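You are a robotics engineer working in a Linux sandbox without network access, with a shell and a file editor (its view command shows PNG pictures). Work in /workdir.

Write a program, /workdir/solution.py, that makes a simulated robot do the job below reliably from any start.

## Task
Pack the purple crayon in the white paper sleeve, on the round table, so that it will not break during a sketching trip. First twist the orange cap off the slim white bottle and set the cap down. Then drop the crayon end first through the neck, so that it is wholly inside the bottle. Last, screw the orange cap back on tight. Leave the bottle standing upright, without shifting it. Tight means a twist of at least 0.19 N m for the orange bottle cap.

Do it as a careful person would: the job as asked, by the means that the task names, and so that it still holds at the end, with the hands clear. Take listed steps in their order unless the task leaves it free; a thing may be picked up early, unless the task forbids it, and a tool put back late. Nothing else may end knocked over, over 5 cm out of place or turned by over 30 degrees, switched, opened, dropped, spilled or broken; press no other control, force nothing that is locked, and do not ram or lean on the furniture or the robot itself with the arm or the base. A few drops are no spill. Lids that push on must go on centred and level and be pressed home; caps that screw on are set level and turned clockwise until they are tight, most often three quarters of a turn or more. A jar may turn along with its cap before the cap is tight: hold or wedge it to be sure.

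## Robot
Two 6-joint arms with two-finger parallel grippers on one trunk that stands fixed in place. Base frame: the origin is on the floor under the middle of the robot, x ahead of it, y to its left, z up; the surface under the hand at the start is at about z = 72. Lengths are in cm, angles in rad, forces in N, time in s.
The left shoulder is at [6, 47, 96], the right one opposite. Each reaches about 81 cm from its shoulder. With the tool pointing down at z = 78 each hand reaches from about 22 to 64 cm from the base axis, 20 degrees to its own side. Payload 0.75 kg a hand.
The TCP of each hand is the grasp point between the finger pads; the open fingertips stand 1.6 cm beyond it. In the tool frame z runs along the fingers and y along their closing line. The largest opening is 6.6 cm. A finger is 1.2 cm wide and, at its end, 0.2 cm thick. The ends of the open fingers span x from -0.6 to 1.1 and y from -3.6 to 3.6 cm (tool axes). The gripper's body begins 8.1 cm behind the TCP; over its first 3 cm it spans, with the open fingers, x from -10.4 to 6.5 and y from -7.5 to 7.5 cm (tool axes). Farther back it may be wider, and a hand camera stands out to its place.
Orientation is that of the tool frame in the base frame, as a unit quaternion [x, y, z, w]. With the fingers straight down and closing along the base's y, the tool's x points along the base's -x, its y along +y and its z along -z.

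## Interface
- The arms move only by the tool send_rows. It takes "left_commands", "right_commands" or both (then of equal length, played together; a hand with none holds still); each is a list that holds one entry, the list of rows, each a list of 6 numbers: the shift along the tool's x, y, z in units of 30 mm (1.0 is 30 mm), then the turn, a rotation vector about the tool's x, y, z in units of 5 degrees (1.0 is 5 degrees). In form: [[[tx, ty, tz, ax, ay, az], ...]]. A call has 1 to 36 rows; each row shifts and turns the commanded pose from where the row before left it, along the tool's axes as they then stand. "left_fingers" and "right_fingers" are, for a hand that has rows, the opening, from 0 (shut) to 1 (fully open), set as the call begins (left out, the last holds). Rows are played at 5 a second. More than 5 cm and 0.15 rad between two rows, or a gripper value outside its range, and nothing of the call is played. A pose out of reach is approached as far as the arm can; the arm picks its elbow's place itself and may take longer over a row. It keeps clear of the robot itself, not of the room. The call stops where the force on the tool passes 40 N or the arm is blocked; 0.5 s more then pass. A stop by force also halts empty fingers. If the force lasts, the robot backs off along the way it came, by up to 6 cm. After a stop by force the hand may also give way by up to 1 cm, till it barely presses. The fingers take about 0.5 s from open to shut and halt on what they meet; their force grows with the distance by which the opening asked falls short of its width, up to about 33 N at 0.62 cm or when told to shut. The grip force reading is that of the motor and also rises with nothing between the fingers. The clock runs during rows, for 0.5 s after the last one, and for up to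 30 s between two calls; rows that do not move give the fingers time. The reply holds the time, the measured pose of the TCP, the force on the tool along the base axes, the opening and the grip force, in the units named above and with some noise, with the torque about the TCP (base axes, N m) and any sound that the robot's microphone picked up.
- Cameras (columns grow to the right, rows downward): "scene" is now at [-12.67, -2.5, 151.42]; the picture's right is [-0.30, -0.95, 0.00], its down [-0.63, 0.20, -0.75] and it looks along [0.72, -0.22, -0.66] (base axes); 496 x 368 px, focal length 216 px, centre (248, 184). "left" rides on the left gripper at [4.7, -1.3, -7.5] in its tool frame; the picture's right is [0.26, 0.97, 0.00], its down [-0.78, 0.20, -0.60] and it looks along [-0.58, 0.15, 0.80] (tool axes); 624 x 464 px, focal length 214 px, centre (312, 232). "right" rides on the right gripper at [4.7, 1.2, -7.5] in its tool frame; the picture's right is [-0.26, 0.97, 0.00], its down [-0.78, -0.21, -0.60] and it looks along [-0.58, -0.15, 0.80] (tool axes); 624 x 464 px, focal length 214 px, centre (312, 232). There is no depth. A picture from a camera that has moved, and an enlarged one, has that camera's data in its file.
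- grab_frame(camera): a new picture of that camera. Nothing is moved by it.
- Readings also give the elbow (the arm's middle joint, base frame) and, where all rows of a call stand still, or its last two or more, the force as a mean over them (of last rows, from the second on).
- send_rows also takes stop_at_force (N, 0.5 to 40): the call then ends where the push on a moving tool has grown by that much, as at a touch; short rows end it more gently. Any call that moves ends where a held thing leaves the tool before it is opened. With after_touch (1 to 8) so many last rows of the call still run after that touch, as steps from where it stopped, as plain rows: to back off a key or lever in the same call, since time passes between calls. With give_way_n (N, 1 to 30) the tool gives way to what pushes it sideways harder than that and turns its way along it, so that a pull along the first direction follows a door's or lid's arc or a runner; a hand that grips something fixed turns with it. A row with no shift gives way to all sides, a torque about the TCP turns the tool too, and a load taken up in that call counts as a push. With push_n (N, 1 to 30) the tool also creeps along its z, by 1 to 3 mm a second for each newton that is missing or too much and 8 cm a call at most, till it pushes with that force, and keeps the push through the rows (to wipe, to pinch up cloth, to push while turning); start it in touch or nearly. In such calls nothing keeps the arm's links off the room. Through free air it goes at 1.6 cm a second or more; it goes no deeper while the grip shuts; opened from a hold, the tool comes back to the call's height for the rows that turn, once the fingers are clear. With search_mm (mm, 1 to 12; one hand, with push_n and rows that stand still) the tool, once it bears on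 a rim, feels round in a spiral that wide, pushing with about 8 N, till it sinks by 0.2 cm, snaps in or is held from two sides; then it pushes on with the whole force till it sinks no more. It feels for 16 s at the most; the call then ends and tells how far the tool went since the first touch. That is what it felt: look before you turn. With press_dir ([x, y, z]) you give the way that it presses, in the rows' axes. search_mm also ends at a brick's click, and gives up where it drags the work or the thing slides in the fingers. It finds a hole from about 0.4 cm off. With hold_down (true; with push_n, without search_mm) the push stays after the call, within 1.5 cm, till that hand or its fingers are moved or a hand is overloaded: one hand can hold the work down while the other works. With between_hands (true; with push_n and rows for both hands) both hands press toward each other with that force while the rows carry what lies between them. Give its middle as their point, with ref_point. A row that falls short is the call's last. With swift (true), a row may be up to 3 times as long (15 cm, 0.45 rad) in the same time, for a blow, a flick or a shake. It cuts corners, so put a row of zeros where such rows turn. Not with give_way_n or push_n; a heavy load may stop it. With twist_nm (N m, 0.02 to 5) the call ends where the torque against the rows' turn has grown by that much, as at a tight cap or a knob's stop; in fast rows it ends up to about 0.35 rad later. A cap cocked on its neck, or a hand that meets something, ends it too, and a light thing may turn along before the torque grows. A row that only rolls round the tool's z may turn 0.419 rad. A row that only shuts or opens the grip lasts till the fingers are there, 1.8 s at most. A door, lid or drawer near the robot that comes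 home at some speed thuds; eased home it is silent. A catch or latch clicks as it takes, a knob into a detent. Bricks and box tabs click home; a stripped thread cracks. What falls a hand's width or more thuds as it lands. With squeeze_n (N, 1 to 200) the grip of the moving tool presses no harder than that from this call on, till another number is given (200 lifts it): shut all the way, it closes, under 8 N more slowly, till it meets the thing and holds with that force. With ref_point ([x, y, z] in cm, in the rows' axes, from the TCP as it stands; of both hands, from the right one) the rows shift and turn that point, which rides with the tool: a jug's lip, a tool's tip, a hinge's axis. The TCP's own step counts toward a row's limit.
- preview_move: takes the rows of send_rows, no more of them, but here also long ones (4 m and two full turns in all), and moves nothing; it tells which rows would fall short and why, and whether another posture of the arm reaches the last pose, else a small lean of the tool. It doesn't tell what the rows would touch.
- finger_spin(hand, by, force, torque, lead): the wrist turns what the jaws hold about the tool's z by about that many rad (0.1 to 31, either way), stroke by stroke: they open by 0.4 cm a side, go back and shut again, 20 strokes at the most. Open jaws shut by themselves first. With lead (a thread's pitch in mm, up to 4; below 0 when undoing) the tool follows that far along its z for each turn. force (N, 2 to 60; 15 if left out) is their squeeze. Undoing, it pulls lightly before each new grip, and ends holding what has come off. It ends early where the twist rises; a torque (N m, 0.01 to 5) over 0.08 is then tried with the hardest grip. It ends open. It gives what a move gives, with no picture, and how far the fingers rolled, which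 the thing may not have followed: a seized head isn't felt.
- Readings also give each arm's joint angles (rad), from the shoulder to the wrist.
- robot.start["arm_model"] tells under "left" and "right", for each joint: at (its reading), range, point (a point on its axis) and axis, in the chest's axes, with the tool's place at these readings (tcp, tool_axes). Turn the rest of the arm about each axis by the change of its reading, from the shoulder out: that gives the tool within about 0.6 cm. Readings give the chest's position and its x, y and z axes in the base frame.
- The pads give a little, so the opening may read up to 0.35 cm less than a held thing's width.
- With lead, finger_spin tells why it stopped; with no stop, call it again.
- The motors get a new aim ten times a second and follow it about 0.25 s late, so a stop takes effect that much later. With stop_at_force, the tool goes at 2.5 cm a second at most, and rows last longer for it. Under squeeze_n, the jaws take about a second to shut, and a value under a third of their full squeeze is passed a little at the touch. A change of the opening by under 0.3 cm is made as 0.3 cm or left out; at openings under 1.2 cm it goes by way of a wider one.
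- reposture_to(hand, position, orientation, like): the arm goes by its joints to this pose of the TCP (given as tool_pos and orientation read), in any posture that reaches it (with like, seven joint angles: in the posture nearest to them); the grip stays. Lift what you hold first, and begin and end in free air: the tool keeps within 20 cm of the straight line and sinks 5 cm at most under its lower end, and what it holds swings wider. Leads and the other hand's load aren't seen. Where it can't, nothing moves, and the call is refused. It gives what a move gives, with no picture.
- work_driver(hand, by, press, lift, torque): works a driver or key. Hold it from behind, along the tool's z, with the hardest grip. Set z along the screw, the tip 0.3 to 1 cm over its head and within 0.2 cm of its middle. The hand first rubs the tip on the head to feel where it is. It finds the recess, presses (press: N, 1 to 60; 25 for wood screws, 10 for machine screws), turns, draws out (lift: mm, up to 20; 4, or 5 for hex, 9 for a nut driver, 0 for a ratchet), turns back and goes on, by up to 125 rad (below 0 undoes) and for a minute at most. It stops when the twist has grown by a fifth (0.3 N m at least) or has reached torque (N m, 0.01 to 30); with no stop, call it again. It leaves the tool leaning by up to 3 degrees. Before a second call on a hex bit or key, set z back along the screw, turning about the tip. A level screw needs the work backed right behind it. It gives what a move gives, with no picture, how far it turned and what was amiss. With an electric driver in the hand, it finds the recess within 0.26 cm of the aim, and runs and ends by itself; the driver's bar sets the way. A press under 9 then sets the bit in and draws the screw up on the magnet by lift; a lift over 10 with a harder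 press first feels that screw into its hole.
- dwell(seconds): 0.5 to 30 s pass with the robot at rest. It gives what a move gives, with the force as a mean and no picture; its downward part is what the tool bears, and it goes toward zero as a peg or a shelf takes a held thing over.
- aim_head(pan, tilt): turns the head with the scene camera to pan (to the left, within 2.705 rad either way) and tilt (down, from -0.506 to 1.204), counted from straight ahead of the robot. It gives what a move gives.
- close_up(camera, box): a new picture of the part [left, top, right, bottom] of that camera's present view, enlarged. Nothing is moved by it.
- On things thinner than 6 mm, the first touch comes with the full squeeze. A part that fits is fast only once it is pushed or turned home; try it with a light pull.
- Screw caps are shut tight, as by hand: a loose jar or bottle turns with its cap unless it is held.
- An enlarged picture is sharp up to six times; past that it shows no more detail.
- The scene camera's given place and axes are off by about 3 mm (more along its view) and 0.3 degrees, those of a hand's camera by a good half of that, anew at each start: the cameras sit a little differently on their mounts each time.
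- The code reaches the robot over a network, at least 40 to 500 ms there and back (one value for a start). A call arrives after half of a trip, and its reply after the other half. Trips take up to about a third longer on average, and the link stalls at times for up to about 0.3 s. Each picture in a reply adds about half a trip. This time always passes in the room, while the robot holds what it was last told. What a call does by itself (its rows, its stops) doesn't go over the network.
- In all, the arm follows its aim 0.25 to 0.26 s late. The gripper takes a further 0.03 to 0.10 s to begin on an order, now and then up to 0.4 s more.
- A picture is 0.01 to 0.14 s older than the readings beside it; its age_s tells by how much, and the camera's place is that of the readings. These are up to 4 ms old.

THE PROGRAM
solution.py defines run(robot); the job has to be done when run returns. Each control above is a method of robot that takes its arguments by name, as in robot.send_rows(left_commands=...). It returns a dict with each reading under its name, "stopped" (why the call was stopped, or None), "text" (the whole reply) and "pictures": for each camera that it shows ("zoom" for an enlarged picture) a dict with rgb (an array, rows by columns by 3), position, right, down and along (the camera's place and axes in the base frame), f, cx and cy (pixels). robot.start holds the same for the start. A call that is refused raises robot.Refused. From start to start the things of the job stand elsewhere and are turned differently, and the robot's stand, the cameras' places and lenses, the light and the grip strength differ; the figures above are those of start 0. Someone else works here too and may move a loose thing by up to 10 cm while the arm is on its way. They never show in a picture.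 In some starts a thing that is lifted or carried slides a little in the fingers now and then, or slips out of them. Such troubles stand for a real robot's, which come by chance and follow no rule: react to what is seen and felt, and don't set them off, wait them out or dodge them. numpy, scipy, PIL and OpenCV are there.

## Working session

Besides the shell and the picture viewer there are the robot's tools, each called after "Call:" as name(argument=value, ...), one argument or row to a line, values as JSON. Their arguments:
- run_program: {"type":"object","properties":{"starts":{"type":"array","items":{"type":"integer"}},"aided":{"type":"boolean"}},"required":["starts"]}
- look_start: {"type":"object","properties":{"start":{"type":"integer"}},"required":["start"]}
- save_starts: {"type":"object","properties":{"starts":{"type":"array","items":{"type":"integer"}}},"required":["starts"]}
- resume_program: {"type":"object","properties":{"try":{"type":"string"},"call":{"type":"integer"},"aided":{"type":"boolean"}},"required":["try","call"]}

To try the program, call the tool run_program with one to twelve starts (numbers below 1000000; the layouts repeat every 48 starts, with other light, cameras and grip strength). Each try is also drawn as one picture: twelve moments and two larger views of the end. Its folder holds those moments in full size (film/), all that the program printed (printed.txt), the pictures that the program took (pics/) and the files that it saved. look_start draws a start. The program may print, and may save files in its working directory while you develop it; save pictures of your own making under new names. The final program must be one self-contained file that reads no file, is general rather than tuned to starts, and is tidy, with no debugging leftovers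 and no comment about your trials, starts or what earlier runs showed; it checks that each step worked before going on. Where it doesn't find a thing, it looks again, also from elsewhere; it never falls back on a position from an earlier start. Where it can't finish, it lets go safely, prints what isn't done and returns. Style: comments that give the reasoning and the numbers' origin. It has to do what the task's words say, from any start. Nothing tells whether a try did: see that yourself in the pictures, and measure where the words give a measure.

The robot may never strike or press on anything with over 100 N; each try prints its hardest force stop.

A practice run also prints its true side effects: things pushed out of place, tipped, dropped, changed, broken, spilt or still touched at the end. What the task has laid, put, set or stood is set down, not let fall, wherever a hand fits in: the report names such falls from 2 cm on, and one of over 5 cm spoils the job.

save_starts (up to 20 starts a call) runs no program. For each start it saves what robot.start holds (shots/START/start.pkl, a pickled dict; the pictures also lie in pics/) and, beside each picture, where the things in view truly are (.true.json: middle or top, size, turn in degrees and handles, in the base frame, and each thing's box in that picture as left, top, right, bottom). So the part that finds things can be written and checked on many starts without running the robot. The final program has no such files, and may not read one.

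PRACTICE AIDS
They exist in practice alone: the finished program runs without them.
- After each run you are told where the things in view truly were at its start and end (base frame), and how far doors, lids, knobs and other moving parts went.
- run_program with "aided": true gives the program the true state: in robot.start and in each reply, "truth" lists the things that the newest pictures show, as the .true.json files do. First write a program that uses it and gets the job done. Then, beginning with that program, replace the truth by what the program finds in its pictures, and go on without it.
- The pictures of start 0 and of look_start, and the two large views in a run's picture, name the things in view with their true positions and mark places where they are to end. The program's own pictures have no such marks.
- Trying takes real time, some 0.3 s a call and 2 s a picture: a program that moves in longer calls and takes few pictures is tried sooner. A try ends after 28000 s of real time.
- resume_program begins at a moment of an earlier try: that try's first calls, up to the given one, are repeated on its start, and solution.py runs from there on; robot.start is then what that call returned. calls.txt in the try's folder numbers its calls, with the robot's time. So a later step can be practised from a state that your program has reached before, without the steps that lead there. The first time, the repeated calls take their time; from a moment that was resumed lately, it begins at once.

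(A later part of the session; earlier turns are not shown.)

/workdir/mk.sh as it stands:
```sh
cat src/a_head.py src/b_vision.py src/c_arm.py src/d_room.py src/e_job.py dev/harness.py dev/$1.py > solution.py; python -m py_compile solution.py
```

```bash
cd /workdir && sed -n 400,815p src/e_job.py
```

```text
        arm.open(4.5)
        arm.roll(roll - arm.joints[5], 0.4)
        arm.grip(30, CAP_WIDTH)

    def loosen(self, arm, axis):
        """Break the tight cap loose. That takes nearly as much twist as the holder's grip bears.

        So it goes in short steps, with the bottle pressed on the table, till the twist has fallen
        from about 0.4 N m to what friction alone reads.
        """
        arm.nudge(-axis)
        for step in range(8):
            arm.roll(-0.2, 0.07)
            loose = step >= 2 and arm.read("moment")[2] > -0.18
            if loose:
                break
        arm.nudge(axis)
        state(arm, 'broke'); tr(self.link, 1)  # dbg
        if not loose:
            raise Trouble("the bottle turns along with its cap")

    def uncap(self):
        """Undo the cap by some 1.3 turns of the wrist (its thread has 0.8), and set it down."""
        self.prepare()
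        if self.shape is UNCAPPED:
            return
        turner, holder = self.roles(self.foot)
        spot = self.cap_spot(turner, holder)
        self.hold(holder, HOLD_PITCH)
        axis = self.grip_cap(turner, STROKE)
        self.loosen(turner, axis)
        turner.roll(-STROKE - turner.joints[5], 0.25, rise=0.8 * THREAD)
        self.regrip(turner, 0)
        turner.roll(-STROKE, 0.25, rise=0.4 * THREAD)
        state(turner, 'undone'); tr(self.link, 1)  # dbg
        # straight up along the neck, slowly where the cap could still catch, then clear of it
        (place, axes), level = turner.pose, holder.pose[0][2]
        turner.line(place + 1.2 * axis, axes, 0.4, free=False)
        state(turner, 'lifted'); state(holder); tr(self.link, 1)  # dbg
        if holder.pose[0][2] > level + 0.15:
            raise Trouble("the bottle comes up with its cap")
        turner.rest, turner.load = spot, [np.array([0, 0, CAP_GRIP])]
        turner.line(place + 2.6 * axis, axes, 0.7, free=False)
        turner.line(place + 6 * axis - 3 * turner.outward(place), axes, free=False)
        turner.check_grip(CAP_WIDTH)
        self.set_down(turner)
        self.clear()
        self.find_bottle()
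        tr(self.link)  # dbg
        if self.shape is not UNCAPPED:
            raise Trouble("the cap is still on the bottle")

    def pick_cap(self, arm, roll):
        """Take the loose cap from above, after a look from afar and one from near by."""
        base = self.cap
        self.go(arm, base + 8 * UP, arm.over(base + 8 * UP, UP, roll), WRIST_DOWN)
        for height, within in ((3.0, 0.4), (CAP_GRIP, 0.15)):
            seen = locate(arm.look([base], 0.35), LOOSE_CAP, base, 3, 0.4, arm.hides)
            if not seen or norm(seen.base - self.cap) > 2:
                raise Trouble("the cap is not where it was")
            base = seen.base
            arm.settle(base + height * UP, arm.over(base + height * UP, UP, roll), within)
        arm.grip(30, CAP_WIDTH)
        state(arm, 'cap picked'); tr(self.link, 1)  # dbg
        arm.rest = place, axes = arm.pose
        arm.load = [axes.T @ (base - place)]
        arm.line(place + 6 * UP, free=False)

    def fetch_cap(self, turner, holder):
        """Hold the bottle and pick up the cap; where it has come to lie badly for that, move it first."""
        def hull(roll):
            places = self.cap + np.outer([CAP_GRIP, CAP_GRIP + 6], UP)
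            return np.vstack([turner.hull(place, turner.over(place, UP, roll)) for place in places])

        def room(roll):
            points = hull(roll)
            return min(self.beside(points), self.scene.gap(points), off_trunk(points))

        if self.spot is None or norm(self.cap - self.spot) > 2.5 or self.beside(hull(-STROKE), holder) < 2.5:
            self.pick_cap(turner, max(np.linspace(-STROKE, STROKE, 15), key=room))
            turner.rest = self.cap_spot(turner, holder)
            self.park(turner)
        self.hold(holder, HOLD_PITCH)
        self.pick_cap(turner, -STROKE)   # so that a whole stroke is left for screwing it on

    def seat_cap(self, arm):
        """Set the held cap over the neck. One picture shows both, so the arm's own errors drop out."""
        place = self.foot + (RIM + 3.5 + CAP_GRIP) * UP - 2 * arm.outward(self.foot)
        self.go(arm, place, arm.over(place, UP, -STROKE))
        base, axis = self.foot, UP
        # after a miss, aim a little nearer to the shoulder or farther off: that is what the camera judges worst
        misses, leads = 0, (-0.08, -0.2, 0.08, -0.08)

        def hidden(view, points):
            sight = view.between(points) - cap.base
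            height = sight @ cap.axis
            in_cap = (np.abs(height - 1.2) < 1.3) & (np.sum(sight ** 2, -1) - height ** 2 < 1.65 ** 2)
            return in_cap.any(1) | arm.hides(view, points)

        for _ in range(12):
            arm.check_grip(CAP_WIDTH)
            place, axes = arm.pose
            rim = place + axes @ arm.load[0]
            view = arm.look(np.vstack([rings(base, axis, [(0, BOTTLE_WIDTH / 2)], 8), rings(rim, UP, CAP, 8)]))
            cap = fit(view, rim, -axes[:, 2], LOOSE_CAP, 0.6, (0.3, 0.3, 0.02 + 0.02 * misses), arm.hides)
            body = cap and fit(view, base, axis, UNCAPPED, 0.6, (0.5, 0.2, 0.03), hidden)
            if not body or cap.share[0] < 0.4 or body.share[0] < 0.4:
                raise Trouble("the camera does not show cap and bottle")
            arm.load, base, axis = [axes.T @ (cap.base - place)], body.base, body.axis
            height = (cap.base - base) @ axis
            aim = base + leads[misses] * arm.outward(base)
            print('  seat', misses, arm.load[0].round(2), np.degrees((axes.T @ cap.axis)[:2]).round(1), 'off', (cap.base - aim - height * axis).round(2), round(height, 2), base.round(2), np.degrees(axis[:2]).round(1), cap.share.round(2), body.share.round(2)); tr(self.link)  # dbg
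            axes = arm.over(base + (RIM + CAP_GRIP) * axis, axis, -STROKE)
            start = aim - axes @ arm.load[0]   # the TCP's place if the cap's edge were at the bottle's foot
            if norm(cap.base - aim - height * axis) > 0.15 or height > RIM + 1.2:   # within the play, and near?
                arm.settle(start + (RIM + 0.6) * axis, axes, 0.12, 2, 1.0)
                continue
            for height in (RIM - 0.3, RIM - 0.8, CAP_SEAT + 0.2, CAP_SEAT - 0.3):
                if arm.sink(start + height * axis, axes):
                    break
            state(arm, 'seated %.2f' % ((arm.pose[0] - start) @ axis)); tr(self.link, 1)  # dbg
            if (arm.pose[0] - start) @ axis < RIM - 0.9:   # well below the rim: on the thread
                arm.rest, arm.load = None, []
                self.regrip(arm, -STROKE)   # let go once, so that the cap lies level
                return
            arm.line(start + (RIM + 0.6) * axis, axes, 0.7, free=False)
            misses += 1
            if misses == len(leads):
                break
        raise Trouble("the cap does not go over the neck")

    def tighten(self, arm):
        """Turn the cap clockwise; tell after how many rad it was tight, or None if it never was.

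        Friction alone reads as 0.1 N m, so 0.38 is well over the 0.19 that is asked. A twist that
        stays over 0.28 will do too: the cap is then as tight as the grips can make it.
        """
        turned, twists = 0.0, [0.0]
        while twists[-1] < 0.38 and np.sum(np.array(twists) > 0.28) < 5:
            if turned > 12:
                return None
            if arm.joints[5] > STROKE - 0.2:
                self.regrip(arm, -STROKE)
            step = 0.3 if twists[-1] < 0.15 else 0.08   # short steps once it bites, not to strip the thread
            arm.roll(step, 0.1, rise=-step * THREAD / 2 / np.pi)
            turned += step
            twists.append(arm.read("moment")[2])
            print('   turn %.2f twist %.2f z %.2f' % (turned, twists[-1], arm.pose[0][2]), arm.read('contact_force'))  # dbg
        tr(self.link, 1)  # dbg
        arm.roll(-0.05, 0.1)   # unwind the soft wrist, lest it spring on as the fingers open
        return turned

    def recap(self):
        """Put the cap on, unless it is on already, and screw it tight."""
        self.prepare()
        turner, holder = self.roles(self.foot)
        fresh = self.shape is UNCAPPED
        if fresh:
            self.fetch_cap(turner, holder)
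            self.seat_cap(turner)
        else:
            self.hold(holder, HOLD_PITCH)
            self.grip_cap(turner, -STROKE)
        turned = self.tighten(turner)
        # the thread takes three quarters of a turn (4.7 rad): a cap that is tight much sooner is cocked
        if turned is None or fresh and turned < 3.3:
            self.uncap()
            raise Trouble("the cap has not run down its thread")
        self.clear()
        self.find_bottle()
        tr(self.link)  # dbg
        if self.shape is not CAPPED:
            raise Trouble("the cap is not on the bottle")

    # --- the crayon

    def grasps(self, tilts=(30, 22, 14, 6), leans=(0, 5, -5, 10, -10), offsets=(1, 0, 2), skews=(0,)):
        """The ways in which a hand can take the crayon, the best first.

        Best is a grip 1 cm behind the middle, with the fingers tilted by some 24 degrees toward the
        end that goes first: with the crayon upright, the hand then slopes down to it, clear of the bottle.
        """
        found, middle = [], crayon_middle(self.crayon)
        for arm, end, tilt, lean, offset, skew in product(self.arms, (1, -1), tilts, leans, offsets, skews):
            lead, a = about_z(np.radians(skew)) @ (end * self.crayon.axis), np.radians(tilt)
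            axes = turn(lead * np.radians(lean)) @ frame(lead * np.sin(a) - UP * np.cos(a), lead)
            # the fingers' ends span x from -0.6 to 1.1; their lower corner is to touch the table
            corner = TIP + max(0.6 * np.tan(a), -1.1 * np.tan(a))
            place = (middle - np.sign(tilt) * offset * end * self.crayon.axis
                     - (corner - CRAYON_RADIUS / np.cos(a)) * axes[:, 2])
            low = arm.nearest(place, axes, WRIST_DOWN, 0.1)
            high = None if low is None else arm.nearest(place + 8 * UP, axes, low, 0.07)
            # on the way down the wrist must be neither straight nor flip, and the elbow not be stretched
            if (high is None or min(abs(low[4]), abs(high[4])) <= 0.3 or np.abs(high - low).max() >= 0.9
                    or arm.chain.slack(place - UP, axes) <= 0.7):
                continue
            points = arm.hull(place, axes)
            gap = self.scene.gap(points)
            if off_trunk(points) > 2 and gap > 1.1:   # the map's cells are 1 cm apart
                cost = (abs(abs(tilt) - 24) / 16 + abs(offset - 1) / 2 + abs(lean) / 5 + (skew / 20) ** 2
                        + (end < 0) / 3 + (tilt < 0) / 2 + 1.5 * max(3.5 - gap, 0) ** 2
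                        + 0.6 * self.tried.count((arm, end)))
                found.append(Grasp(cost, arm, place, axes, points, gap, tilt, end, skew))
        return sorted(found, key=lambda grasp: grasp.cost)

    def drags(self):
        """The ways to slide the crayon 8 cm inward. Any grip will do, also one too flat or askew to pack it with."""
        found, inward = [], 8 * unit((OPEN_SPOT - crayon_middle(self.crayon)) * [1, 1, 0])
        grasps = self.grasps((36, -42), (0, 8, -8), (2.5, 1), (0, 20, -20, 40, -40, 55, -55))
        for grasp, veer in product(grasps, (0, 0.8, -0.8)):
            way = about_z(veer) @ inward
            place, hull = grasp.place + way, np.vstack([grasp.hull, crayon_ends(*self.crayon[:2])]) + way
            if (min(self.scene.gap(hull), off_trunk(hull)) > 2.2 and (self.cap is None or norm(place - self.cap) > 11)
                    and all(grasp.arm.postures(place + height * UP, grasp.axes, 0.07) for height in (-1, 5))):
                found.append(grasp._replace(hull=np.vstack([grasp.hull, hull - way / 2, hull]), drag=way))
        return found

    def choices(self):
        """The grasps with room round them; where the crayon lies too far out or too near something, the drags."""
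        grasps = self.grasps()
        grasps = [grasp for grasp in grasps if grasp.gap > 2] or self.drags() or grasps
        if not grasps:
            raise Trouble("no hand can get at the crayon")
        return grasps

    def grip_crayon(self, grasp):
        """Come down on the crayon, with two looks on the way, and take it; give its pose and the leading end."""
        arm, crayon, place, axes, end = grasp.arm, self.crayon, grasp.place, grasp.axes, grasp.end
        self.tried.append((arm, end))
        askew = np.tan(np.radians(abs(grasp.skew)))   # a crayon that lies askew needs a wider opening
        self.go(arm, place + (8 * UP if grasp.tilt > 0 else 4 * UP - 5 * axes[:, 2]), axes, WRIST_DOWN)
        for height in (3.0, 1.0):
            view, middle = arm.look(crayon_ends(crayon.base, crayon.axis), 0.15), crayon_middle(crayon)
            seen = locate(view, CRAYON, middle, 6, 0.4, arm.hides)
            # where the bottle hides an end from the head's camera, that may have taken one end for the other
            flip = -1 if seen and seen.axis @ crayon.axis < 0 else 1
            if not seen or norm(crayon_middle(seen) - middle) > 2 or degrees_between(flip * seen.axis, crayon.axis) > 8:
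                raise Trouble("the crayon is not where it was")
            spin = bend(crayon.axis, flip * seen.axis)
            crayon, end = seen, flip * end
            place, axes = crayon_middle(seen) + spin @ (place - middle), spin @ axes
            if height == 1.0:
                arm.open(2.4 + 2 * askew)   # narrow, so that both fingertips reach the table though the hand leans
            arm.settle(place + height * UP, axes, 0.3)
        arm.lower(place, axes)
        arm.grip(10, 2 * CRAYON_RADIUS, 0.25 + askew)   # gently: it is wax
        state(arm, 'crayon'); tr(self.link, 1)  # dbg
        return crayon, end

    def draw_in(self, grasp):
        """Slide the crayon into the open."""
        arm = grasp.arm
        print('draw in', arm.hand, grasp.cost, grasp.tilt, grasp.skew, grasp.gap, grasp.drag)  # dbg
        self.calibrate(arm)
        self.grip_crayon(grasp)
        arm.line(arm.pose[0] + grasp.drag + 0.2 * UP, step=1.0, free=False)
        self.park(arm)
        tr(self.link, 1)  # dbg

    def upright(self, arm, grasp, yaw, goal):
        """The tool's pose that has the crayon hang straight down with its lower end at the goal."""
        upper, lower = arm.load[::grasp.end]
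        axes = about_z(np.radians(yaw)) @ arm.pitched(goal, grasp.tilt)
        axes = bend(axes @ (lower - upper), -UP) @ axes
        return goal - axes @ lower, axes

    def stands(self, watcher):
        """Two postures from which the camera sees the mouth, as far round from each other as the arm gets."""
        found = []
        for a in np.radians(np.arange(-45, 46, 7.5)):
            ways = (self.viewpoint(watcher, self.foot + (RIM + 3) * UP, far * np.cos(a), far * np.sin(a), height, 0, 1)
                    for far, height in ((20, 14), (24, 12), (16, 18)))
            found += [q for q in ways if q is not None][:1]
        if len(found) < 4:   # under 22 degrees apart, they would tell too little of depth
            raise Trouble(f"the {watcher.hand} camera has no room to look from two sides")
        return [found[0], found[-1]]

    def watch(self, watcher, arm):
        """One look at the crayon over the bottle: the view, and the crayon's ends as far as it tells."""
        arm.check_grip(2 * CRAYON_RADIUS)
        place, axes = arm.pose
        ends, mouth = place + arm.load @ axes.T, self.foot + RIM * UP

        def hands(view, points):
            return arm.hides(view, points) | watcher.hides(view, points)

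        def hands_or_neck(view, points):
            """Below the rim, only what is seen through the opening shows."""
            behind_wall = (points[:, 2] < mouth[2]) & (norm(view.meet(points, mouth) - mouth, axis=1) > 0.85)
            return hands(view, points) | behind_wall

        view = watcher.look([*ends, mouth - 6 * UP], 0.1)
        bottle = fit(view, self.foot, UP, UNCAPPED, 0.8, (0.3, 0.3, 0.015), hands)
        shift = bottle and mouth - bottle.base - RIM * bottle.axis
        print('  watch', bottle and (shift.round(2), bottle.share.round(2)))  # dbg
        if not bottle or bottle.share.mean() < 0.4 or norm(shift) > 1.5:
            raise Trouble(f"the {watcher.hand} camera does not make out the bottle's mouth")
        view.eye = view.eye + shift   # now the picture shows the mouth where it is taken to be
        seen = locate_held(view, ends, place, hands_or_neck)
        if seen is None:
            raise Trouble("the crayon is not to be seen over the bottle")
        return view, view.meet(seen, ends[0], (view.eye - mouth) * [1, 1, 0])

    def gauge(self, watcher, arm, stands):
        """Measure the crayon's ends in depth too, by looks from both stands; the watcher is at the first."""
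        first, line = self.watch(watcher, arm)
        stands.reverse()
        self.travel(watcher, stands[0])
        second, ends = self.watch(watcher, arm)
        ends = second.meet(ends, first.eye, np.cross(*(line - first.eye)))   # in the plane that the first look gave
        place, axes = arm.pose
        print('  in hand', np.round(arm.load, 2).tolist(), '->', ((ends - place) @ axes).round(2).tolist(), 'mid', (ends.mean(0) - self.foot - RIM * UP).round(2), 'lean', np.degrees(unit(ends[1] - ends[0])[:2]).round(1)); tr(self.link, 1)  # dbg
        arm.load = list((ends - place) @ axes)
        return ends

    def insert(self, grasp):
        """Stand the held crayon in the neck, under the eye of the other hand's camera."""
        arm, watcher, mouth = grasp.arm, self.other(grasp.arm), self.foot + RIM * UP

        def steers(yaw):
            """How far wrist and elbow keep from straight with the hand turned so; -1 if it does not reach."""
            poses = [self.upright(arm, grasp, yaw, mouth + height * UP) for height in (4, -3)]
            joints = [arm.nearest(*pose, WRIST_AHEAD, 0.1) for pose in poses]
            return min(-1 if q is None else min(abs(q[4]), 0.35, q[2] - 0.3) for q in joints)

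        yaw = max((0, 15, -15, 25, -25), key=steers)
        self.go(arm, *self.upright(arm, grasp, yaw, mouth + 4 * UP), WRIST_AHEAD)
        stands = self.stands(watcher)
        self.travel(watcher, stands[0])
        self.gauge(watcher, arm, stands)
        for _ in range(6):
            arm.settle(*self.upright(arm, grasp, yaw, mouth + 1.2 * UP))
            lower = self.gauge(watcher, arm, stands)[::grasp.end][1]
            if norm((lower - mouth)[:2]) > 0.25:   # half of the crayon's play in the neck
                continue
            self.touched = True
            if not arm.sink(*self.upright(arm, grasp, yaw, mouth - 1.5 * UP)):
                # nothing was felt, but it could have slid in the fingers or gone past the neck: look
                lower = self.watch(watcher, arm)[1][::grasp.end][1]
                print('  dipped', (lower - mouth).round(2)); tr(self.link, 1)  # dbg
                if lower[2] < mouth[2] - 0.6 and norm((lower - mouth)[:2]) < 0.8:
                    break
            arm.line(arm.pose[0] + 2.5 * UP, step=0.7, free=False)
        else:
            raise Trouble("the crayon does not go into the neck")
        depth = np.clip((arm.pose[0] - lower)[2] - TIP - 1.2, 1.5, 3)   # as deep as leaves the fingers clear of the rim
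        arm.line(*self.upright(arm, grasp, yaw, mouth - depth * UP), 0.7, free=False)
        state(arm, 'inserted'); tr(self.link, 1)  # dbg

    def look_in(self):
        """Look straight down the neck for the crayon; with the camera on the far side, the arm need not stretch."""
        arm, mouth = self.roles(self.foot)[0], self.foot + RIM * UP
        for roll in (2.6, -2.6, 1.5):
            q = self.viewpoint(arm, mouth, 0, 0, 16, roll, 1)
            if q is not None:
                self.travel(arm, q)
                arm.settle(*arm.forward(q), 0.3, 2)
                view = arm.look([mouth], 0.05)
                self.park(arm)
                return crayon_inside(view, self.foot)
        return False

    def pack(self):
        """Pick the crayon up, put its end in the neck and let it drop."""
        self.clear()
        self.find_bottle()
        if not self.scene.find(CRAYON, self.crayon.base) and self.look_in():
            self.packed = True   # it has slipped from the fingers, but into the neck
            return
        grasp = min(self.prepare(), key=lambda grasp: grasp.cost - 0.5 * min(spread(grasp.hull, self.foot), 5))
        arm = grasp.arm
        print('grasp', arm.hand, grasp.cost, grasp.tilt, grasp.end, spread(grasp.hull, self.foot))  # dbg
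        crayon, end = self.grip_crayon(grasp)
        arm.rest = place, axes = arm.pose
        # the closing fingers have centred it along y
        arm.load = list((crayon_ends(crayon.base, crayon.axis) - place) @ axes * [1, 0, 1])
        arm.line(place + 8 * UP, step=1.0, free=False)
        self.insert(grasp._replace(end=end))
        arm.rest = None
        arm.open(3)
        self.packed = True
        self.clear()
        self.find_bottle()
        if not self.look_in():
            if self.scene.find(CRAYON):
                self.packed = False
                raise Trouble("the crayon has fallen beside the bottle")
            print("The crayon was let go in the neck and is not on the table, but it does not show in the bottle.")


def attempt(step, tries=5):
    """Do a step, and again if it goes wrong; tell whether it was done."""
    for _ in range(tries):
        try:
            step()
            return True
        except Exception as trouble:   # of any kind, such as a fit that breaks down: the hands must still be cleared
            import traceback; isinstance(trouble, Trouble) or print('CRASH', traceback.format_exc())  # dbg
            print(f"{step.__name__}: {trouble}")
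    return False


def run(robot):
    job = Job(robot)
    left = [(job.uncap, "take the cap off and set it down"), (job.pack, "drop the crayon in"),
            (job.recap, "screw the cap on tight")]
    while left and attempt(left[0][0]):
        print('== done', left[0][1])  # dbg
        left.pop(0)
    if job.home is not None and not attempt(job.put_back):
        left.append((job.put_back, "leave the bottle standing in its place"))
    if not attempt(job.clear):
        left.append((job.clear, "take the hands away"))
    print("Not done: " + "; ".join(name for _, name in left) if left else "Done.")
```

```bash
cd /workdir && sh mk.sh full && cat dev/full.py && cat dev/harness.py | head -70 && cat dev/sum.sh
```

```text
_run = run
def run(robot):
    robot=Rec(robot)
    try: _run(robot)
    finally: robot.save()


import pickle as _pk, time as _tm
np.set_printoptions(suppress=True, precision=2, linewidth=200)
class Rec:
    def __init__(s, robot):
        s._r = robot; s.start = robot.start; s.Refused = robot.Refused; s.log = [('start','',{},dict(robot.start))]; s.notes = []
    def __getattr__(s, name):
        f = getattr(s._r, name)
        def g(**k):
            r = f(**k)
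            s.log.append((name, '', k, {a: (b if a != 'pictures' else {c: dict(d) for c, d in b.items()}) for a, b in r.items()}))
            extra = [l for l in r['text'].split('\n') if not l.startswith(('left_', 'right_', 'chest', 'head', 'time', 'stops so')) and 'joints allow' not in l and 'of its own' not in l and name!='grab_frame']
            if extra or r.get('stopped'): print('  #%d %s' % (len(s.log) - 1, name), r.get('stopped'), extra)
            return r
        return g
    def save(s):
        _pk.dump(s.log, open('log.pkl', 'wb')); _pk.dump(s.notes, open('notes.pkl', 'wb'))
def _note(s, *a): s.robot.notes.append((len(s.robot.log) - 1,) + a)
Link.note = _note
def truth(r): return {x['name']: x for x in r['truth']}
def state(arm, tag=''):
    print('#%d' % (len(arm.link.robot.log) - 1), tag, arm.hand, 't', arm.link.now['time_s'], 'pos', arm.pose[0], 'F', arm.read('contact_force'), 'M', arm.read('moment'), 'w', arm.read('grip_width'), arm.read('grip_force'), 'q', arm.read('joint angles'))
def restore(robot, run, n):
    log = _pk.load(open('/workdir/runs/%s/log.pkl' % run, 'rb'))[:n + 1]
    now = robot.start; robot.start = log[0][3]; robot.log = log
    link = Link(robot); arms = {h: Arm(link, h) for h in ('left', 'right')}
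    for name, _, k, r in log[1:]:
        link.now.update({a: b for a, b in r.items() if b is not None})
        if name == 'reposture_to': arms[k['hand']].aim = np.array(k['position']), Rotation.from_quat(k['orientation']).as_matrix()
        if name == 'send_rows':
            for h, a in arms.items():
                for row in k.get(h + '_commands', [[]])[0]:
                    p, R = a.aim; a.aim = p + R @ np.array(row[:3]) * 3, R @ turn(np.radians(np.array(row[3:]) * 5))
    link.now.update({a: b for a, b in now.items() if b is not None})
    return link, arms['left'], arms['right']
def tr(link, fresh=0):
    if 'truth' not in link.now: return
    if fresh: link('grab_frame', camera='scene')
    T = truth(link.now)
    print('   truth', [(k[:6], T[k]['centre'], T[k]['yaw'], T[k]['tilt']) for k in ('empty varnish bottle', 'orange bottle cap', 'crayon') if k in T])
import builtins as _bi
_dbg = open('dbg.txt', 'w') if __name__ != 'builtins' else None
def print(*a, **k):
    _bi.print(*[str(x).replace('array', '').replace('np.float64', '') for x in a], **k, file=_dbg, flush=True)
#!/bin/sh
# troubles, sounds, inside scores, seat and tighten summary of runs
for r in runs/$1*; do echo "== $r: $(tail -1 $r/dbg.txt | cut -c1-100)"; grep -E "^[a-z_]+: |CRASH|heard|stopped|inside|seated" $r/dbg.txt | cut -c1-${2:-60}; grep "   turn" $r/dbg.txt | tail -6 | awk '{printf "%s:%s ", $2,$4} END {print ""}'; done
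```

Call:
run_program(
  starts=[106,107,108,109,110,111,112,113],
  aided=true,
)

```text
start 106: the program ran to its end; ended at 286 s after 198 calls; force stops 0; side effects: none; picture: runs/059_start106/film.png
truly, at the start (base frame, cm): empty varnish bottle middle [36.7, -15.6, 79.5], turned 69.0 degrees; crayon middle [49.6, 2.8, 72.4], turned -30.0 degrees; orange bottle cap middle [36.7, -15.6, 86.6], turned 69.0 degrees; white bottle cap middle [30.0, -47.1, 73.1], turned -135.0 degrees; narrow white paintbrush middle [62.2, 4.0, 79.2], turned -157.0 degrees; wide orange flat paintbrush middle [65.4, 11.1, 83.9], turned -107.0 degrees; black round paintbrush middle [67.0, 1.4, 84.4], turned -153.0 degrees; capped round paintbrush middle [68.4, 2.9, 85.7], turned -147.0 degrees; wide white paintbrush middle [65.2, 4.1, 79.3], turned -138.0 degrees; fine round paintbrush middle [67.3, 2.5, 83.2], turned -130.0 degrees; dark flat paintbrush middle [66.9, 9.7, 83.5], turned -115.0 degrees; brown round paintbrush middle [67.7, 2.9, 82.8], turned -130.0 degrees; small dark flat paintbrush middle [66.5, 8.9, 81.7], turned -114.0 degrees; linseed oil bottle middle [72.8, -19.9, 79.1], turned -170.0 degrees
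truly, at the end (base frame, cm): empty varnish bottle middle [36.6, -16.0, 79.5], turned 71.0 degrees; crayon middle [36.4, -16.1, 77.0], turned 49.0 degrees; orange bottle cap middle [36.6, -16.0, 86.6], turned -72.0 degrees; white bottle cap middle [30.0, -47.1, 73.1], turned -135.0 degrees; water tub middle [39.7, -66.0, 78.2], turned -153.0 degrees

start 107: the program ran to its end; ended at 253 s after 201 calls; force stops 0; side effects: none; picture: runs/059_start107/film.png
truly, at the start (base frame, cm): empty varnish bottle middle [42.6, -4.4, 79.5], turned -156.0 degrees; crayon middle [41.4, 9.0, 72.4], turned -36.0 degrees; orange bottle cap middle [42.6, -4.4, 86.6], turned -156.0 degrees; wide orange flat paintbrush middle [65.4, 18.2, 83.9], turned -107.0 degrees; narrow white paintbrush middle [62.2, 11.1, 79.2], turned -157.0 degrees; white bottle cap middle [30.0, -40.0, 73.1], turned -135.0 degrees; dark flat paintbrush middle [66.9, 16.8, 83.5], turned -115.0 degrees; black round paintbrush middle [67.0, 8.5, 84.4], turned -153.0 degrees; capped round paintbrush middle [68.4, 10.0, 85.7], turned -147.0 degrees; small dark flat paintbrush middle [66.5, 16.0, 81.7], turned -114.0 degrees; wide white paintbrush middle [65.2, 11.2, 79.3], turned -138.0 degrees; medium flat paintbrush middle [67.2, 15.0, 82.1], turned -99.0 degrees; fine round paintbrush middle [67.3, 9.6, 83.2], turned -130.0 degrees; orange round paintbrush middle [68.5, 12.1, 84.0], turned -142.0 degrees; red brush pot middle [63.2, 12.6, 77.0], turned -135.0 degrees
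truly, at the end (base frame, cm): empty varnish bottle middle [42.3, -4.6, 79.5], turned -165.0 degrees; crayon middle [42.3, -4.3, 77.0], turned -61.0 degrees; white bottle cap middle [30.0, -40.0, 73.1], turned -135.0 degrees; water tub middle [39.8, -59.0, 78.2], turned -153.0 degrees; orange bottle cap middle [42.3, -4.6, 86.6], turned 51.0 degrees; paint tube middle [54.6, -48.5, 72.7], turned 130.0 degrees

start 108: the program ran to its end; ended at 307 s after 244 calls; force stops 0; side effects: none; picture: runs/059_start108/film.png
truly, at the start (base frame, cm): empty varnish bottle middle [37.6, -6.2, 79.5], turned -153.0 degrees; crayon middle [51.1, -4.6, 72.4], turned -75.0 degrees; orange bottle cap middle [37.6, -6.2, 86.6], turned -153.0 degrees; white bottle cap middle [30.0, -40.0, 73.1], turned -135.0 degrees; narrow white paintbrush middle [62.2, 11.1, 79.2], turned -157.0 degrees; wide orange flat paintbrush middle [65.4, 18.1, 83.9], turned -107.0 degrees
truly, at the end (base frame, cm): empty varnish bottle middle [37.8, -6.1, 79.5], turned -114.0 degrees; crayon middle [37.8, -6.1, 77.0], turned -73.0 degrees; white bottle cap middle [30.0, -40.0, 73.1], turned -135.0 degrees; water tub middle [39.7, -59.0, 78.2], turned -153.0 degrees; orange bottle cap middle [37.8, -6.1, 86.6], turned 41.0 degrees
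truly, parts that move: charcoal box tray slides from 0 (shut) to 82 (open) mm: 0 at the start, 0 to 0 on the way, 0 at the end

start 109: the program ran to its end; ended at 244 s after 203 calls; force stops 0; side effects: none; picture: runs/059_start109/film.png
truly, at the start (base frame, cm): empty varnish bottle middle [41.5, -10.8, 79.5], turned -142.0 degrees; crayon middle [48.8, 3.0, 72.4], turned -17.0 degrees; orange bottle cap middle [41.5, -10.8, 86.6], turned -142.0 degrees; white bottle cap middle [33.5, -43.6, 73.1], turned -135.0 degrees
truly, at the end (base frame, cm): empty varnish bottle middle [41.6, -10.8, 79.5], turned -144.0 degrees; crayon middle [41.6, -10.8, 76.9], turned -67.0 degrees; white bottle cap middle [33.5, -43.6, 73.1], turned -135.0 degrees; orange bottle cap middle [41.6, -10.8, 86.6], turned 66.0 degrees; water tub middle [43.3, -62.5, 78.2], turned -153.0 degrees

start 110: the program ran to its end; ended at 375 s after 242 calls; force stops 0; side effects: none; picture: runs/059_start110/film.png
truly, at the start (base frame, cm): empty varnish bottle middle [46.6, -23.1, 79.5], turned -177.0 degrees; crayon middle [42.9, -9.3, 72.4], turned -17.0 degrees; orange bottle cap middle [46.6, -23.1, 86.6], turned -177.0 degrees; narrow white paintbrush middle [62.2, 11.1, 79.2], turned -157.0 degrees; white bottle cap middle [30.0, -40.0, 73.1], turned -135.0 degrees; black round paintbrush middle [67.0, 8.5, 84.4], turned -153.0 degrees; capped round paintbrush middle [68.4, 10.0, 85.7], turned -147.0 degrees; wide white paintbrush middle [65.2, 11.2, 79.3], turned -138.0 degrees
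truly, at the end (base frame, cm): empty varnish bottle middle [46.7, -23.1, 79.5], turned -171.0 degrees; crayon middle [46.7, -22.8, 77.0], turned 79.0 degrees; white bottle cap middle [30.0, -40.0, 73.1], turned -135.0 degrees; orange bottle cap middle [46.7, -23.1, 86.6], turned 29.0 degrees; water tub middle [39.7, -59.0, 78.2], turned -153.0 degrees
truly, parts that move: charcoal box tray slides from 0 (shut) to 82 (open) mm: 0 at the start, 0 to 0 on the way, 0 at the end

start 111: the program ran to its end; ended at 344 s after 207 calls; force stops 0; side effects: none; picture: runs/059_start111/film.png
truly, at the start (base frame, cm): empty varnish bottle middle [43.6, 7.9, 79.5], turned -22.0 degrees; crayon middle [35.6, 19.9, 72.4], turned 107.0 degrees; orange bottle cap middle [43.6, 7.9, 86.6], turned -22.0 degrees; black round paintbrush middle [46.4, 48.4, 84.4], turned -108.0 degrees; narrow white paintbrush middle [41.1, 46.8, 79.2], turned -112.0 degrees; capped round paintbrush middle [46.3, 50.4, 85.7], turned -102.0 degrees; fine round paintbrush middle [45.8, 49.3, 83.2], turned -85.0 degrees; wide white paintbrush middle [43.2, 49.0, 79.3], turned -93.0 degrees; brown round paintbrush middle [45.8, 49.9, 82.8], turned -85.0 degrees; orange round paintbrush middle [44.9, 52.0, 84.0], turned -97.0 degrees; wide orange flat paintbrush middle [38.4, 54.1, 83.9], turned -62.0 degrees; dark flat paintbrush middle [40.5, 54.2, 83.5], turned -70.0 degrees; medium flat paintbrush middle [41.9, 53.1, 82.1], turned -54.0 degrees; small dark flat paintbrush middle [40.7, 53.3, 81.7], turned -69.0 degrees; red brush pot middle [40.8, 48.6, 77.0], turned -90.0 degrees; white bottle cap middle [54.5, -12.1, 73.1], turned -90.0 degrees
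truly, at the end (base frame, cm): empty varnish bottle middle [43.8, 8.0, 79.5], turned -26.0 degrees; crayon middle [43.4, 8.2, 77.0], turned 169.0 degrees; wide orange flat paintbrush middle [38.4, 54.1, 83.9], turned -62.0 degrees; narrow white paintbrush middle [41.1, 46.8, 79.2], turned -112.0 degrees; dark flat paintbrush middle [40.5, 54.2, 83.5], turned -70.0 degrees; capped round paintbrush middle [46.3, 50.4, 85.7], turned -102.0 degrees; small dark flat paintbrush middle [40.7, 53.3, 81.7], turned -69.0 degrees; black round paintbrush middle [46.4, 48.4, 84.4], turned -108.0 degrees; medium flat paintbrush middle [41.9, 53.1, 82.1], turned -54.0 degrees; fine round paintbrush middle [45.8, 49.3, 83.2], turned -85.0 degrees; wide white paintbrush middle [43.2, 49.0, 79.3], turned -93.0 degrees; orange round paintbrush middle [44.9, 52.0, 84.0], turned -97.0 degrees; brown round paintbrush middle [45.8, 49.9, 82.8], turned -85.0 degrees; red brush pot middle [40.8, 48.6, 77.0], turned -90.0 degrees; orange bottle cap middle [43.8, 8.0, 86.6], turned -176.0 degrees; dark putty eraser middle [55.8, 41.8, 72.9]

start 112: the program ran to its end; ended at 426 s after 298 calls; force stops 0; side effects: none; picture: runs/059_start112/film.png
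truly, at the start (base frame, cm): empty varnish bottle middle [47.0, -26.9, 79.5], turned 22.0 degrees; crayon middle [40.4, 5.2, 72.4], turned -135.0 degrees; orange bottle cap middle [47.0, -26.9, 86.6], turned 22.0 degrees; white bottle cap middle [26.4, -43.6, 73.1], turned -135.0 degrees
truly, at the end (base frame, cm): empty varnish bottle middle [47.2, -26.6, 79.5], turned 20.0 degrees; crayon middle [47.1, -26.9, 77.0], turned -148.0 degrees; white bottle cap middle [26.4, -43.6, 73.1], turned -135.0 degrees; orange bottle cap middle [47.2, -26.6, 86.6], turned -125.0 degrees; water tub middle [36.2, -62.5, 78.2], turned -153.0 degrees; paint tube middle [51.1, -52.1, 72.7], turned 130.0 degrees; paint tube middle [52.7, -53.8, 72.7], turned 130.0 degrees
truly, parts that move: charcoal box tray slides from 0 (shut) to 82 (open) mm: 0 at the start, 0 to 0 on the way, 0 at the end

start 113: the program ran to its end; ended at 318 s after 199 calls; force stops 0; side effects: none; picture: runs/059_start113/film.png
truly, at the start (base frame, cm): empty varnish bottle middle [44.5, -10.5, 79.5], turned -29.0 degrees; crayon middle [32.9, -6.1, 72.4], turned -58.0 degrees; orange bottle cap middle [44.5, -10.5, 86.6], turned -29.0 degrees; narrow white paintbrush middle [58.6, 7.6, 79.2], turned -157.0 degrees; wide orange flat paintbrush middle [61.9, 14.6, 83.9], turned -107.0 degrees; black round paintbrush middle [63.5, 4.9, 84.4], turned -153.0 degrees; capped round paintbrush middle [64.9, 6.4, 85.7], turned -147.0 degrees; wide white paintbrush middle [61.6, 7.6, 79.3], turned -138.0 degrees; dark flat paintbrush middle [63.4, 13.3, 83.5], turned -115.0 degrees; fine round paintbrush middle [63.8, 6.0, 83.2], turned -130.0 degrees; small dark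 flat paintbrush middle [62.9, 12.4, 81.7], turned -114.0 degrees; brown round paintbrush middle [64.2, 6.4, 82.8], turned -130.0 degrees; medium flat paintbrush middle [63.6, 11.4, 82.1], turned -99.0 degrees; orange round paintbrush middle [65.0, 8.5, 84.0], turned -142.0 degrees; red brush pot middle [59.7, 9.1, 77.0], turned -135.0 degrees
truly, at the end (base frame, cm): empty varnish bottle middle [44.5, -10.7, 79.5], turned -29.0 degrees; crayon middle [44.5, -11.0, 77.0], turned 117.0 degrees; white bottle cap middle [26.4, -43.6, 73.1], turned -135.0 degrees; orange bottle cap middle [44.5, -10.7, 86.6], turned -162.0 degrees; water tub middle [36.2, -62.5, 78.2], turned -153.0 degrees; paint tube middle [51.1, -52.1, 72.7], turned 130.0 degrees
```

```bash
cd /workdir && sh dev/sum.sh 059 90 | grep -v "heard: thud"; grep -n -A1 -E "hold|broke|undone|lifted|carried| cap right| cap left|seated" runs/059_start108/dbg.txt | cut -c1-220; grep "   turn" runs/059_start108/dbg.txt
```

```text
== runs/059_start106: Done.
    inside [0.77 0.94 0.94 0.9  0.92]
#166 seated 13.51 right t 235.7 pos [ 37.32 -15.68  87.47] F [-4.5, -4.9, -0.8] M [0.27, -
3.30:0.08 3.60:0.09 3.90:0.00 4.20:0.01 4.50:0.29 4.58:0.39 
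== runs/059_start107: Done.
    inside [0.56 0.73 0.92 0.85 0.83]
#167 seated 13.58 right t 205.9 pos [41.78 -4.81 87.9 ] F [-1.5, -2.0, 0.2] M [0.05, -0.21
3.60:0.07 3.90:0.04 4.20:0.05 4.50:0.05 4.80:0.32 4.88:0.40 
== runs/059_start108: Done.
pack: the crayon is not where it was
    inside [0.88 1.   1.   0.96 0.69]
#188 seated 13.63 right t 225.5 pos [36.94 -4.72 87.62] F [4.5, 8.3, 3.7] M [-0.27, 0.13, 
3.90:0.06 4.20:0.08 4.50:0.25 4.58:0.32 4.66:0.35 4.74:0.42 
== runs/059_start109: Done.
    inside [0.98 1.   1.   0.94 0.94]
#168 seated 13.56 right t 198.5 pos [ 42.32 -10.91  87.58] F [11.5, 10.6, 7.6] M [-0.08, 0
3.90:0.08 4.20:0.06 4.50:0.20 4.58:0.28 4.66:0.30 4.74:0.40 
== runs/059_start110: Done.
    inside [0.92 1.   1.   1.   0.85]
#190 seated 13.51 right t 285.2 pos [ 37.92 -18.63  87.88] F [8.0, 5.4, 6.9] M [-0.35, 0.4
3.30:0.11 3.60:0.12 3.90:-0.01 4.20:-0.02 4.50:0.32 4.58:0.38 
== runs/059_start111: Done.
    inside [0.98 1.   0.96 0.92 0.85]
#169 seated 13.59 left t 281.6 pos [44.09  8.64 87.75] F [8.3, -6.6, 3.7] M [0.24, 0.09, -
4.28:0.16 4.36:0.16 4.44:0.26 4.52:0.24 4.60:0.23 4.68:0.41 
== runs/059_start112: Done.
pack: the crayon is not where it was
    inside [0.92 1.   1.   1.   0.85]
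#203 seated 13.56 right t 275.1 pos [ 42.48 -16.45  87.47] F [-1.0, -1.8, 3.7] M [0.01, 0.
put_back: the bottle is not yet in its place
3.76:0.12 4.06:0.14 4.36:0.23 4.44:0.25 4.52:0.23 4.60:0.40 
== runs/059_start113: Done.
    inside [0.88 1.   1.   0.94 0.96]
#167 seated 13.50 right t 263.5 pos [ 45.18 -11.14  87.95] F [3.7, 2.8, 4.1] M [-0.02, -0.
3.30:0.10 3.60:0.04 3.90:0.05 4.20:0.04 4.50:0.28 4.58:0.40 
37:#46 hold left t 50.7 pos [37.54 -5.91 81.42] F [-5.7, 10.7, 6.6] M [0.19, 0.09, -0.02] w 2.69 33.0 q [1.042, 0.906, 0.0, 1.7, -0.024, -0.881, -0.01]
38-   truth [('empty ', [37.6, -6.3, 79.5], -153.0, 0), ('orange', [37.5, -6.3, 86.6], -153.0, 0), ('crayon', [51.1, -4.6, 72.4], -75.0, 0)]
--
44:#53 cap right t 59.5 pos [37.59 -5.76 87.47] F [5.1, 7.6, 1.5] M [-0.2, 0.29, -0.05] w 2.92 32.8 q [0.915, 0.663, 0.0, 1.192, -0.028, 1.307, 2.801]
45-   truth [('empty ', [37.6, -6.4, 79.6], -153.0, 0), ('orange', [37.6, -6.4, 86.7], -153.0, 0), ('crayon', [51.1, -4.6, 72.4], -75.0, 0)]
46:#58 broke right t 65.9 pos [37.31 -5.6  87.38] F [-10.2, -11.9, -0.9] M [0.55, -0.34, -0.05] w 2.92 33.1 q [0.918, 0.658, 0.0, 1.203, -0.021, 1.295, 2.21]
47-   truth [('empty ', [37.5, -6.3, 79.5], -145.0, 1), ('orange', [37.5, -6.2, 86.7], -120.0, 1), ('crayon', [51.1, -4.6, 72.4], -75.0, 0)]
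48:#64 undone right t 80.9 pos [36.93 -5.29 87.79] F [-1.4, 5.4, -1.3] M [0.01, 0.48, -0.41] w 2.96 33.4 q [0.925, 0.658, 0.0, 1.189, -0.012, 1.314, -2.775]
49-   truth [('empty ', [37.0, -5.5, 79.6], -108.0, 1), ('orange', [37.1, -5.6, 87.0], -52.0, 1), ('crayon', [51.1, -4.6, 72.4], -75.0, 0)]
50:#66 lifted right t 82.8 pos [36.86 -5.41 88.74] F [-9.5, -13.4, -4.9] M [0.38, -0.18, 0.02] w 2.96 32.8 q [0.925, 0.648, 0.0, 1.175, -0.012, 1.346, -2.773]
51-#66  left t 82.8 pos [37.57 -6.11 81.48] F [-1.0, 1.3, 1.7] M [-0.13, -0.09, 0.03] w 2.41 33.1 q [1.045, 0.913, 0.0, 1.689, -0.023, -0.888, -0.016]
--
138:#170 hold left t 202.4 pos [36.87 -5.05 81.38] F [-6.4, 8.3, 6.4] M [0.33, 0.14, -0.04] w 2.62 33.3 q [1.042, 0.888, 0.0, 1.747, -0.035, -0.909, -0.009]
139-   truth [('empty ', [36.9, -5.4, 79.6], -110.0, 1), ('orange', [43.7, -21.1, 73.2], -69.0, 0), ('crayon', [36.9, -5.4, 77.1], 118.0, 91)]
--
157:#188 seated 13.63 right t 225.5 pos [36.94 -4.72 87.62] F [4.5, 8.3, 3.7] M [-0.27, 0.13, -0.09] w 2.96 31.1 q [0.941, 0.688, 0.0, 1.141, -0.04, 1.344, -2.8]
158-   truth [('empty ', [37.1, -5.5, 79.6], -110.0, 3), ('orange', [36.9, -5.2, 87.0], -48.0, 3), ('crayon', [37.1, -5.7, 77.1], 112.0, 93)]
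--
187:#229 hold right t 286.7 pos [36.9  -5.01 81.28] F [-3.1, -3.7, 4.7] M [-0.4, 0.3, 0.06] w 2.75 32.9 q [0.93, 0.611, 0.0, 2.112, -0.021, -0.691, 0.012]
188-   truth [('empty ', [37.0, -5.4, 79.6], -113.0, 0), ('orange', [37.1, -5.5, 86.7], 42.0, 0), ('crayon', [37.0, -5.5, 77.1], -65.0, 90)]
--
193:#236 carried right t 296.3 pos [37.81 -5.48 81.18] F [-2.6, -2.3, 3.2] M [0.12, -0.12, -0.11] w 2.72 32.9 q [0.911, 0.627, 0.0, 2.11, -0.023, -0.728, 0.012]
194-   truth [('empty ', [37.9, -5.9, 79.5], -114.0, 2), ('orange', [38.1, -5.8, 86.6], 41.0, 2), ('crayon', [37.9, -6.0, 77.0], 45.0, 90)]
   turn 0.30 twist 0.09 z 87.59 [-5.0, -4.7, -0.6]
   turn 0.60 twist 0.12 z 87.59 [-0.3, 0.1, -0.3]
   turn 0.90 twist 0.11 z 87.57 [-14.0, -18.1, -0.8]
   turn 1.20 twist 0.07 z 87.54 [-4.6, -7.7, 0.7]
   turn 1.50 twist 0.12 z 87.53 [-4.1, -5.0, -0.3]
   turn 1.80 twist 0.07 z 87.52 [-0.6, -1.2, 2.2]
   turn 2.10 twist 0.08 z 87.50 [-1.4, -3.1, 0.0]
   turn 2.40 twist 0.09 z 87.49 [1.5, 0.3, 0.7]
   turn 2.70 twist 0.09 z 87.49 [1.0, 0.7, 1.5]
   turn 3.00 twist 0.08 z 87.47 [-1.5, -0.9, 1.0]
   turn 3.30 twist 0.11 z 87.45 [-5.0, -7.7, -0.9]
   turn 3.60 twist 0.11 z 87.43 [-2.8, -4.9, 0.5]
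   turn 3.90 twist 0.06 z 87.42 [0.2, -0.7, -0.3]
   turn 4.20 twist 0.08 z 87.40 [-7.2, -11.2, -1.2]
   turn 4.50 twist 0.25 z 87.38 [-3.3, -6.3, -0.1]
   turn 4.58 twist 0.32 z 87.38 [-3.3, -4.6, -0.9]
   turn 4.66 twist 0.35 z 87.37 [-0.1, -0.7, 1.3]
   turn 4.74 twist 0.42 z 87.37 [-4.2, -7.0, 0.2]
```

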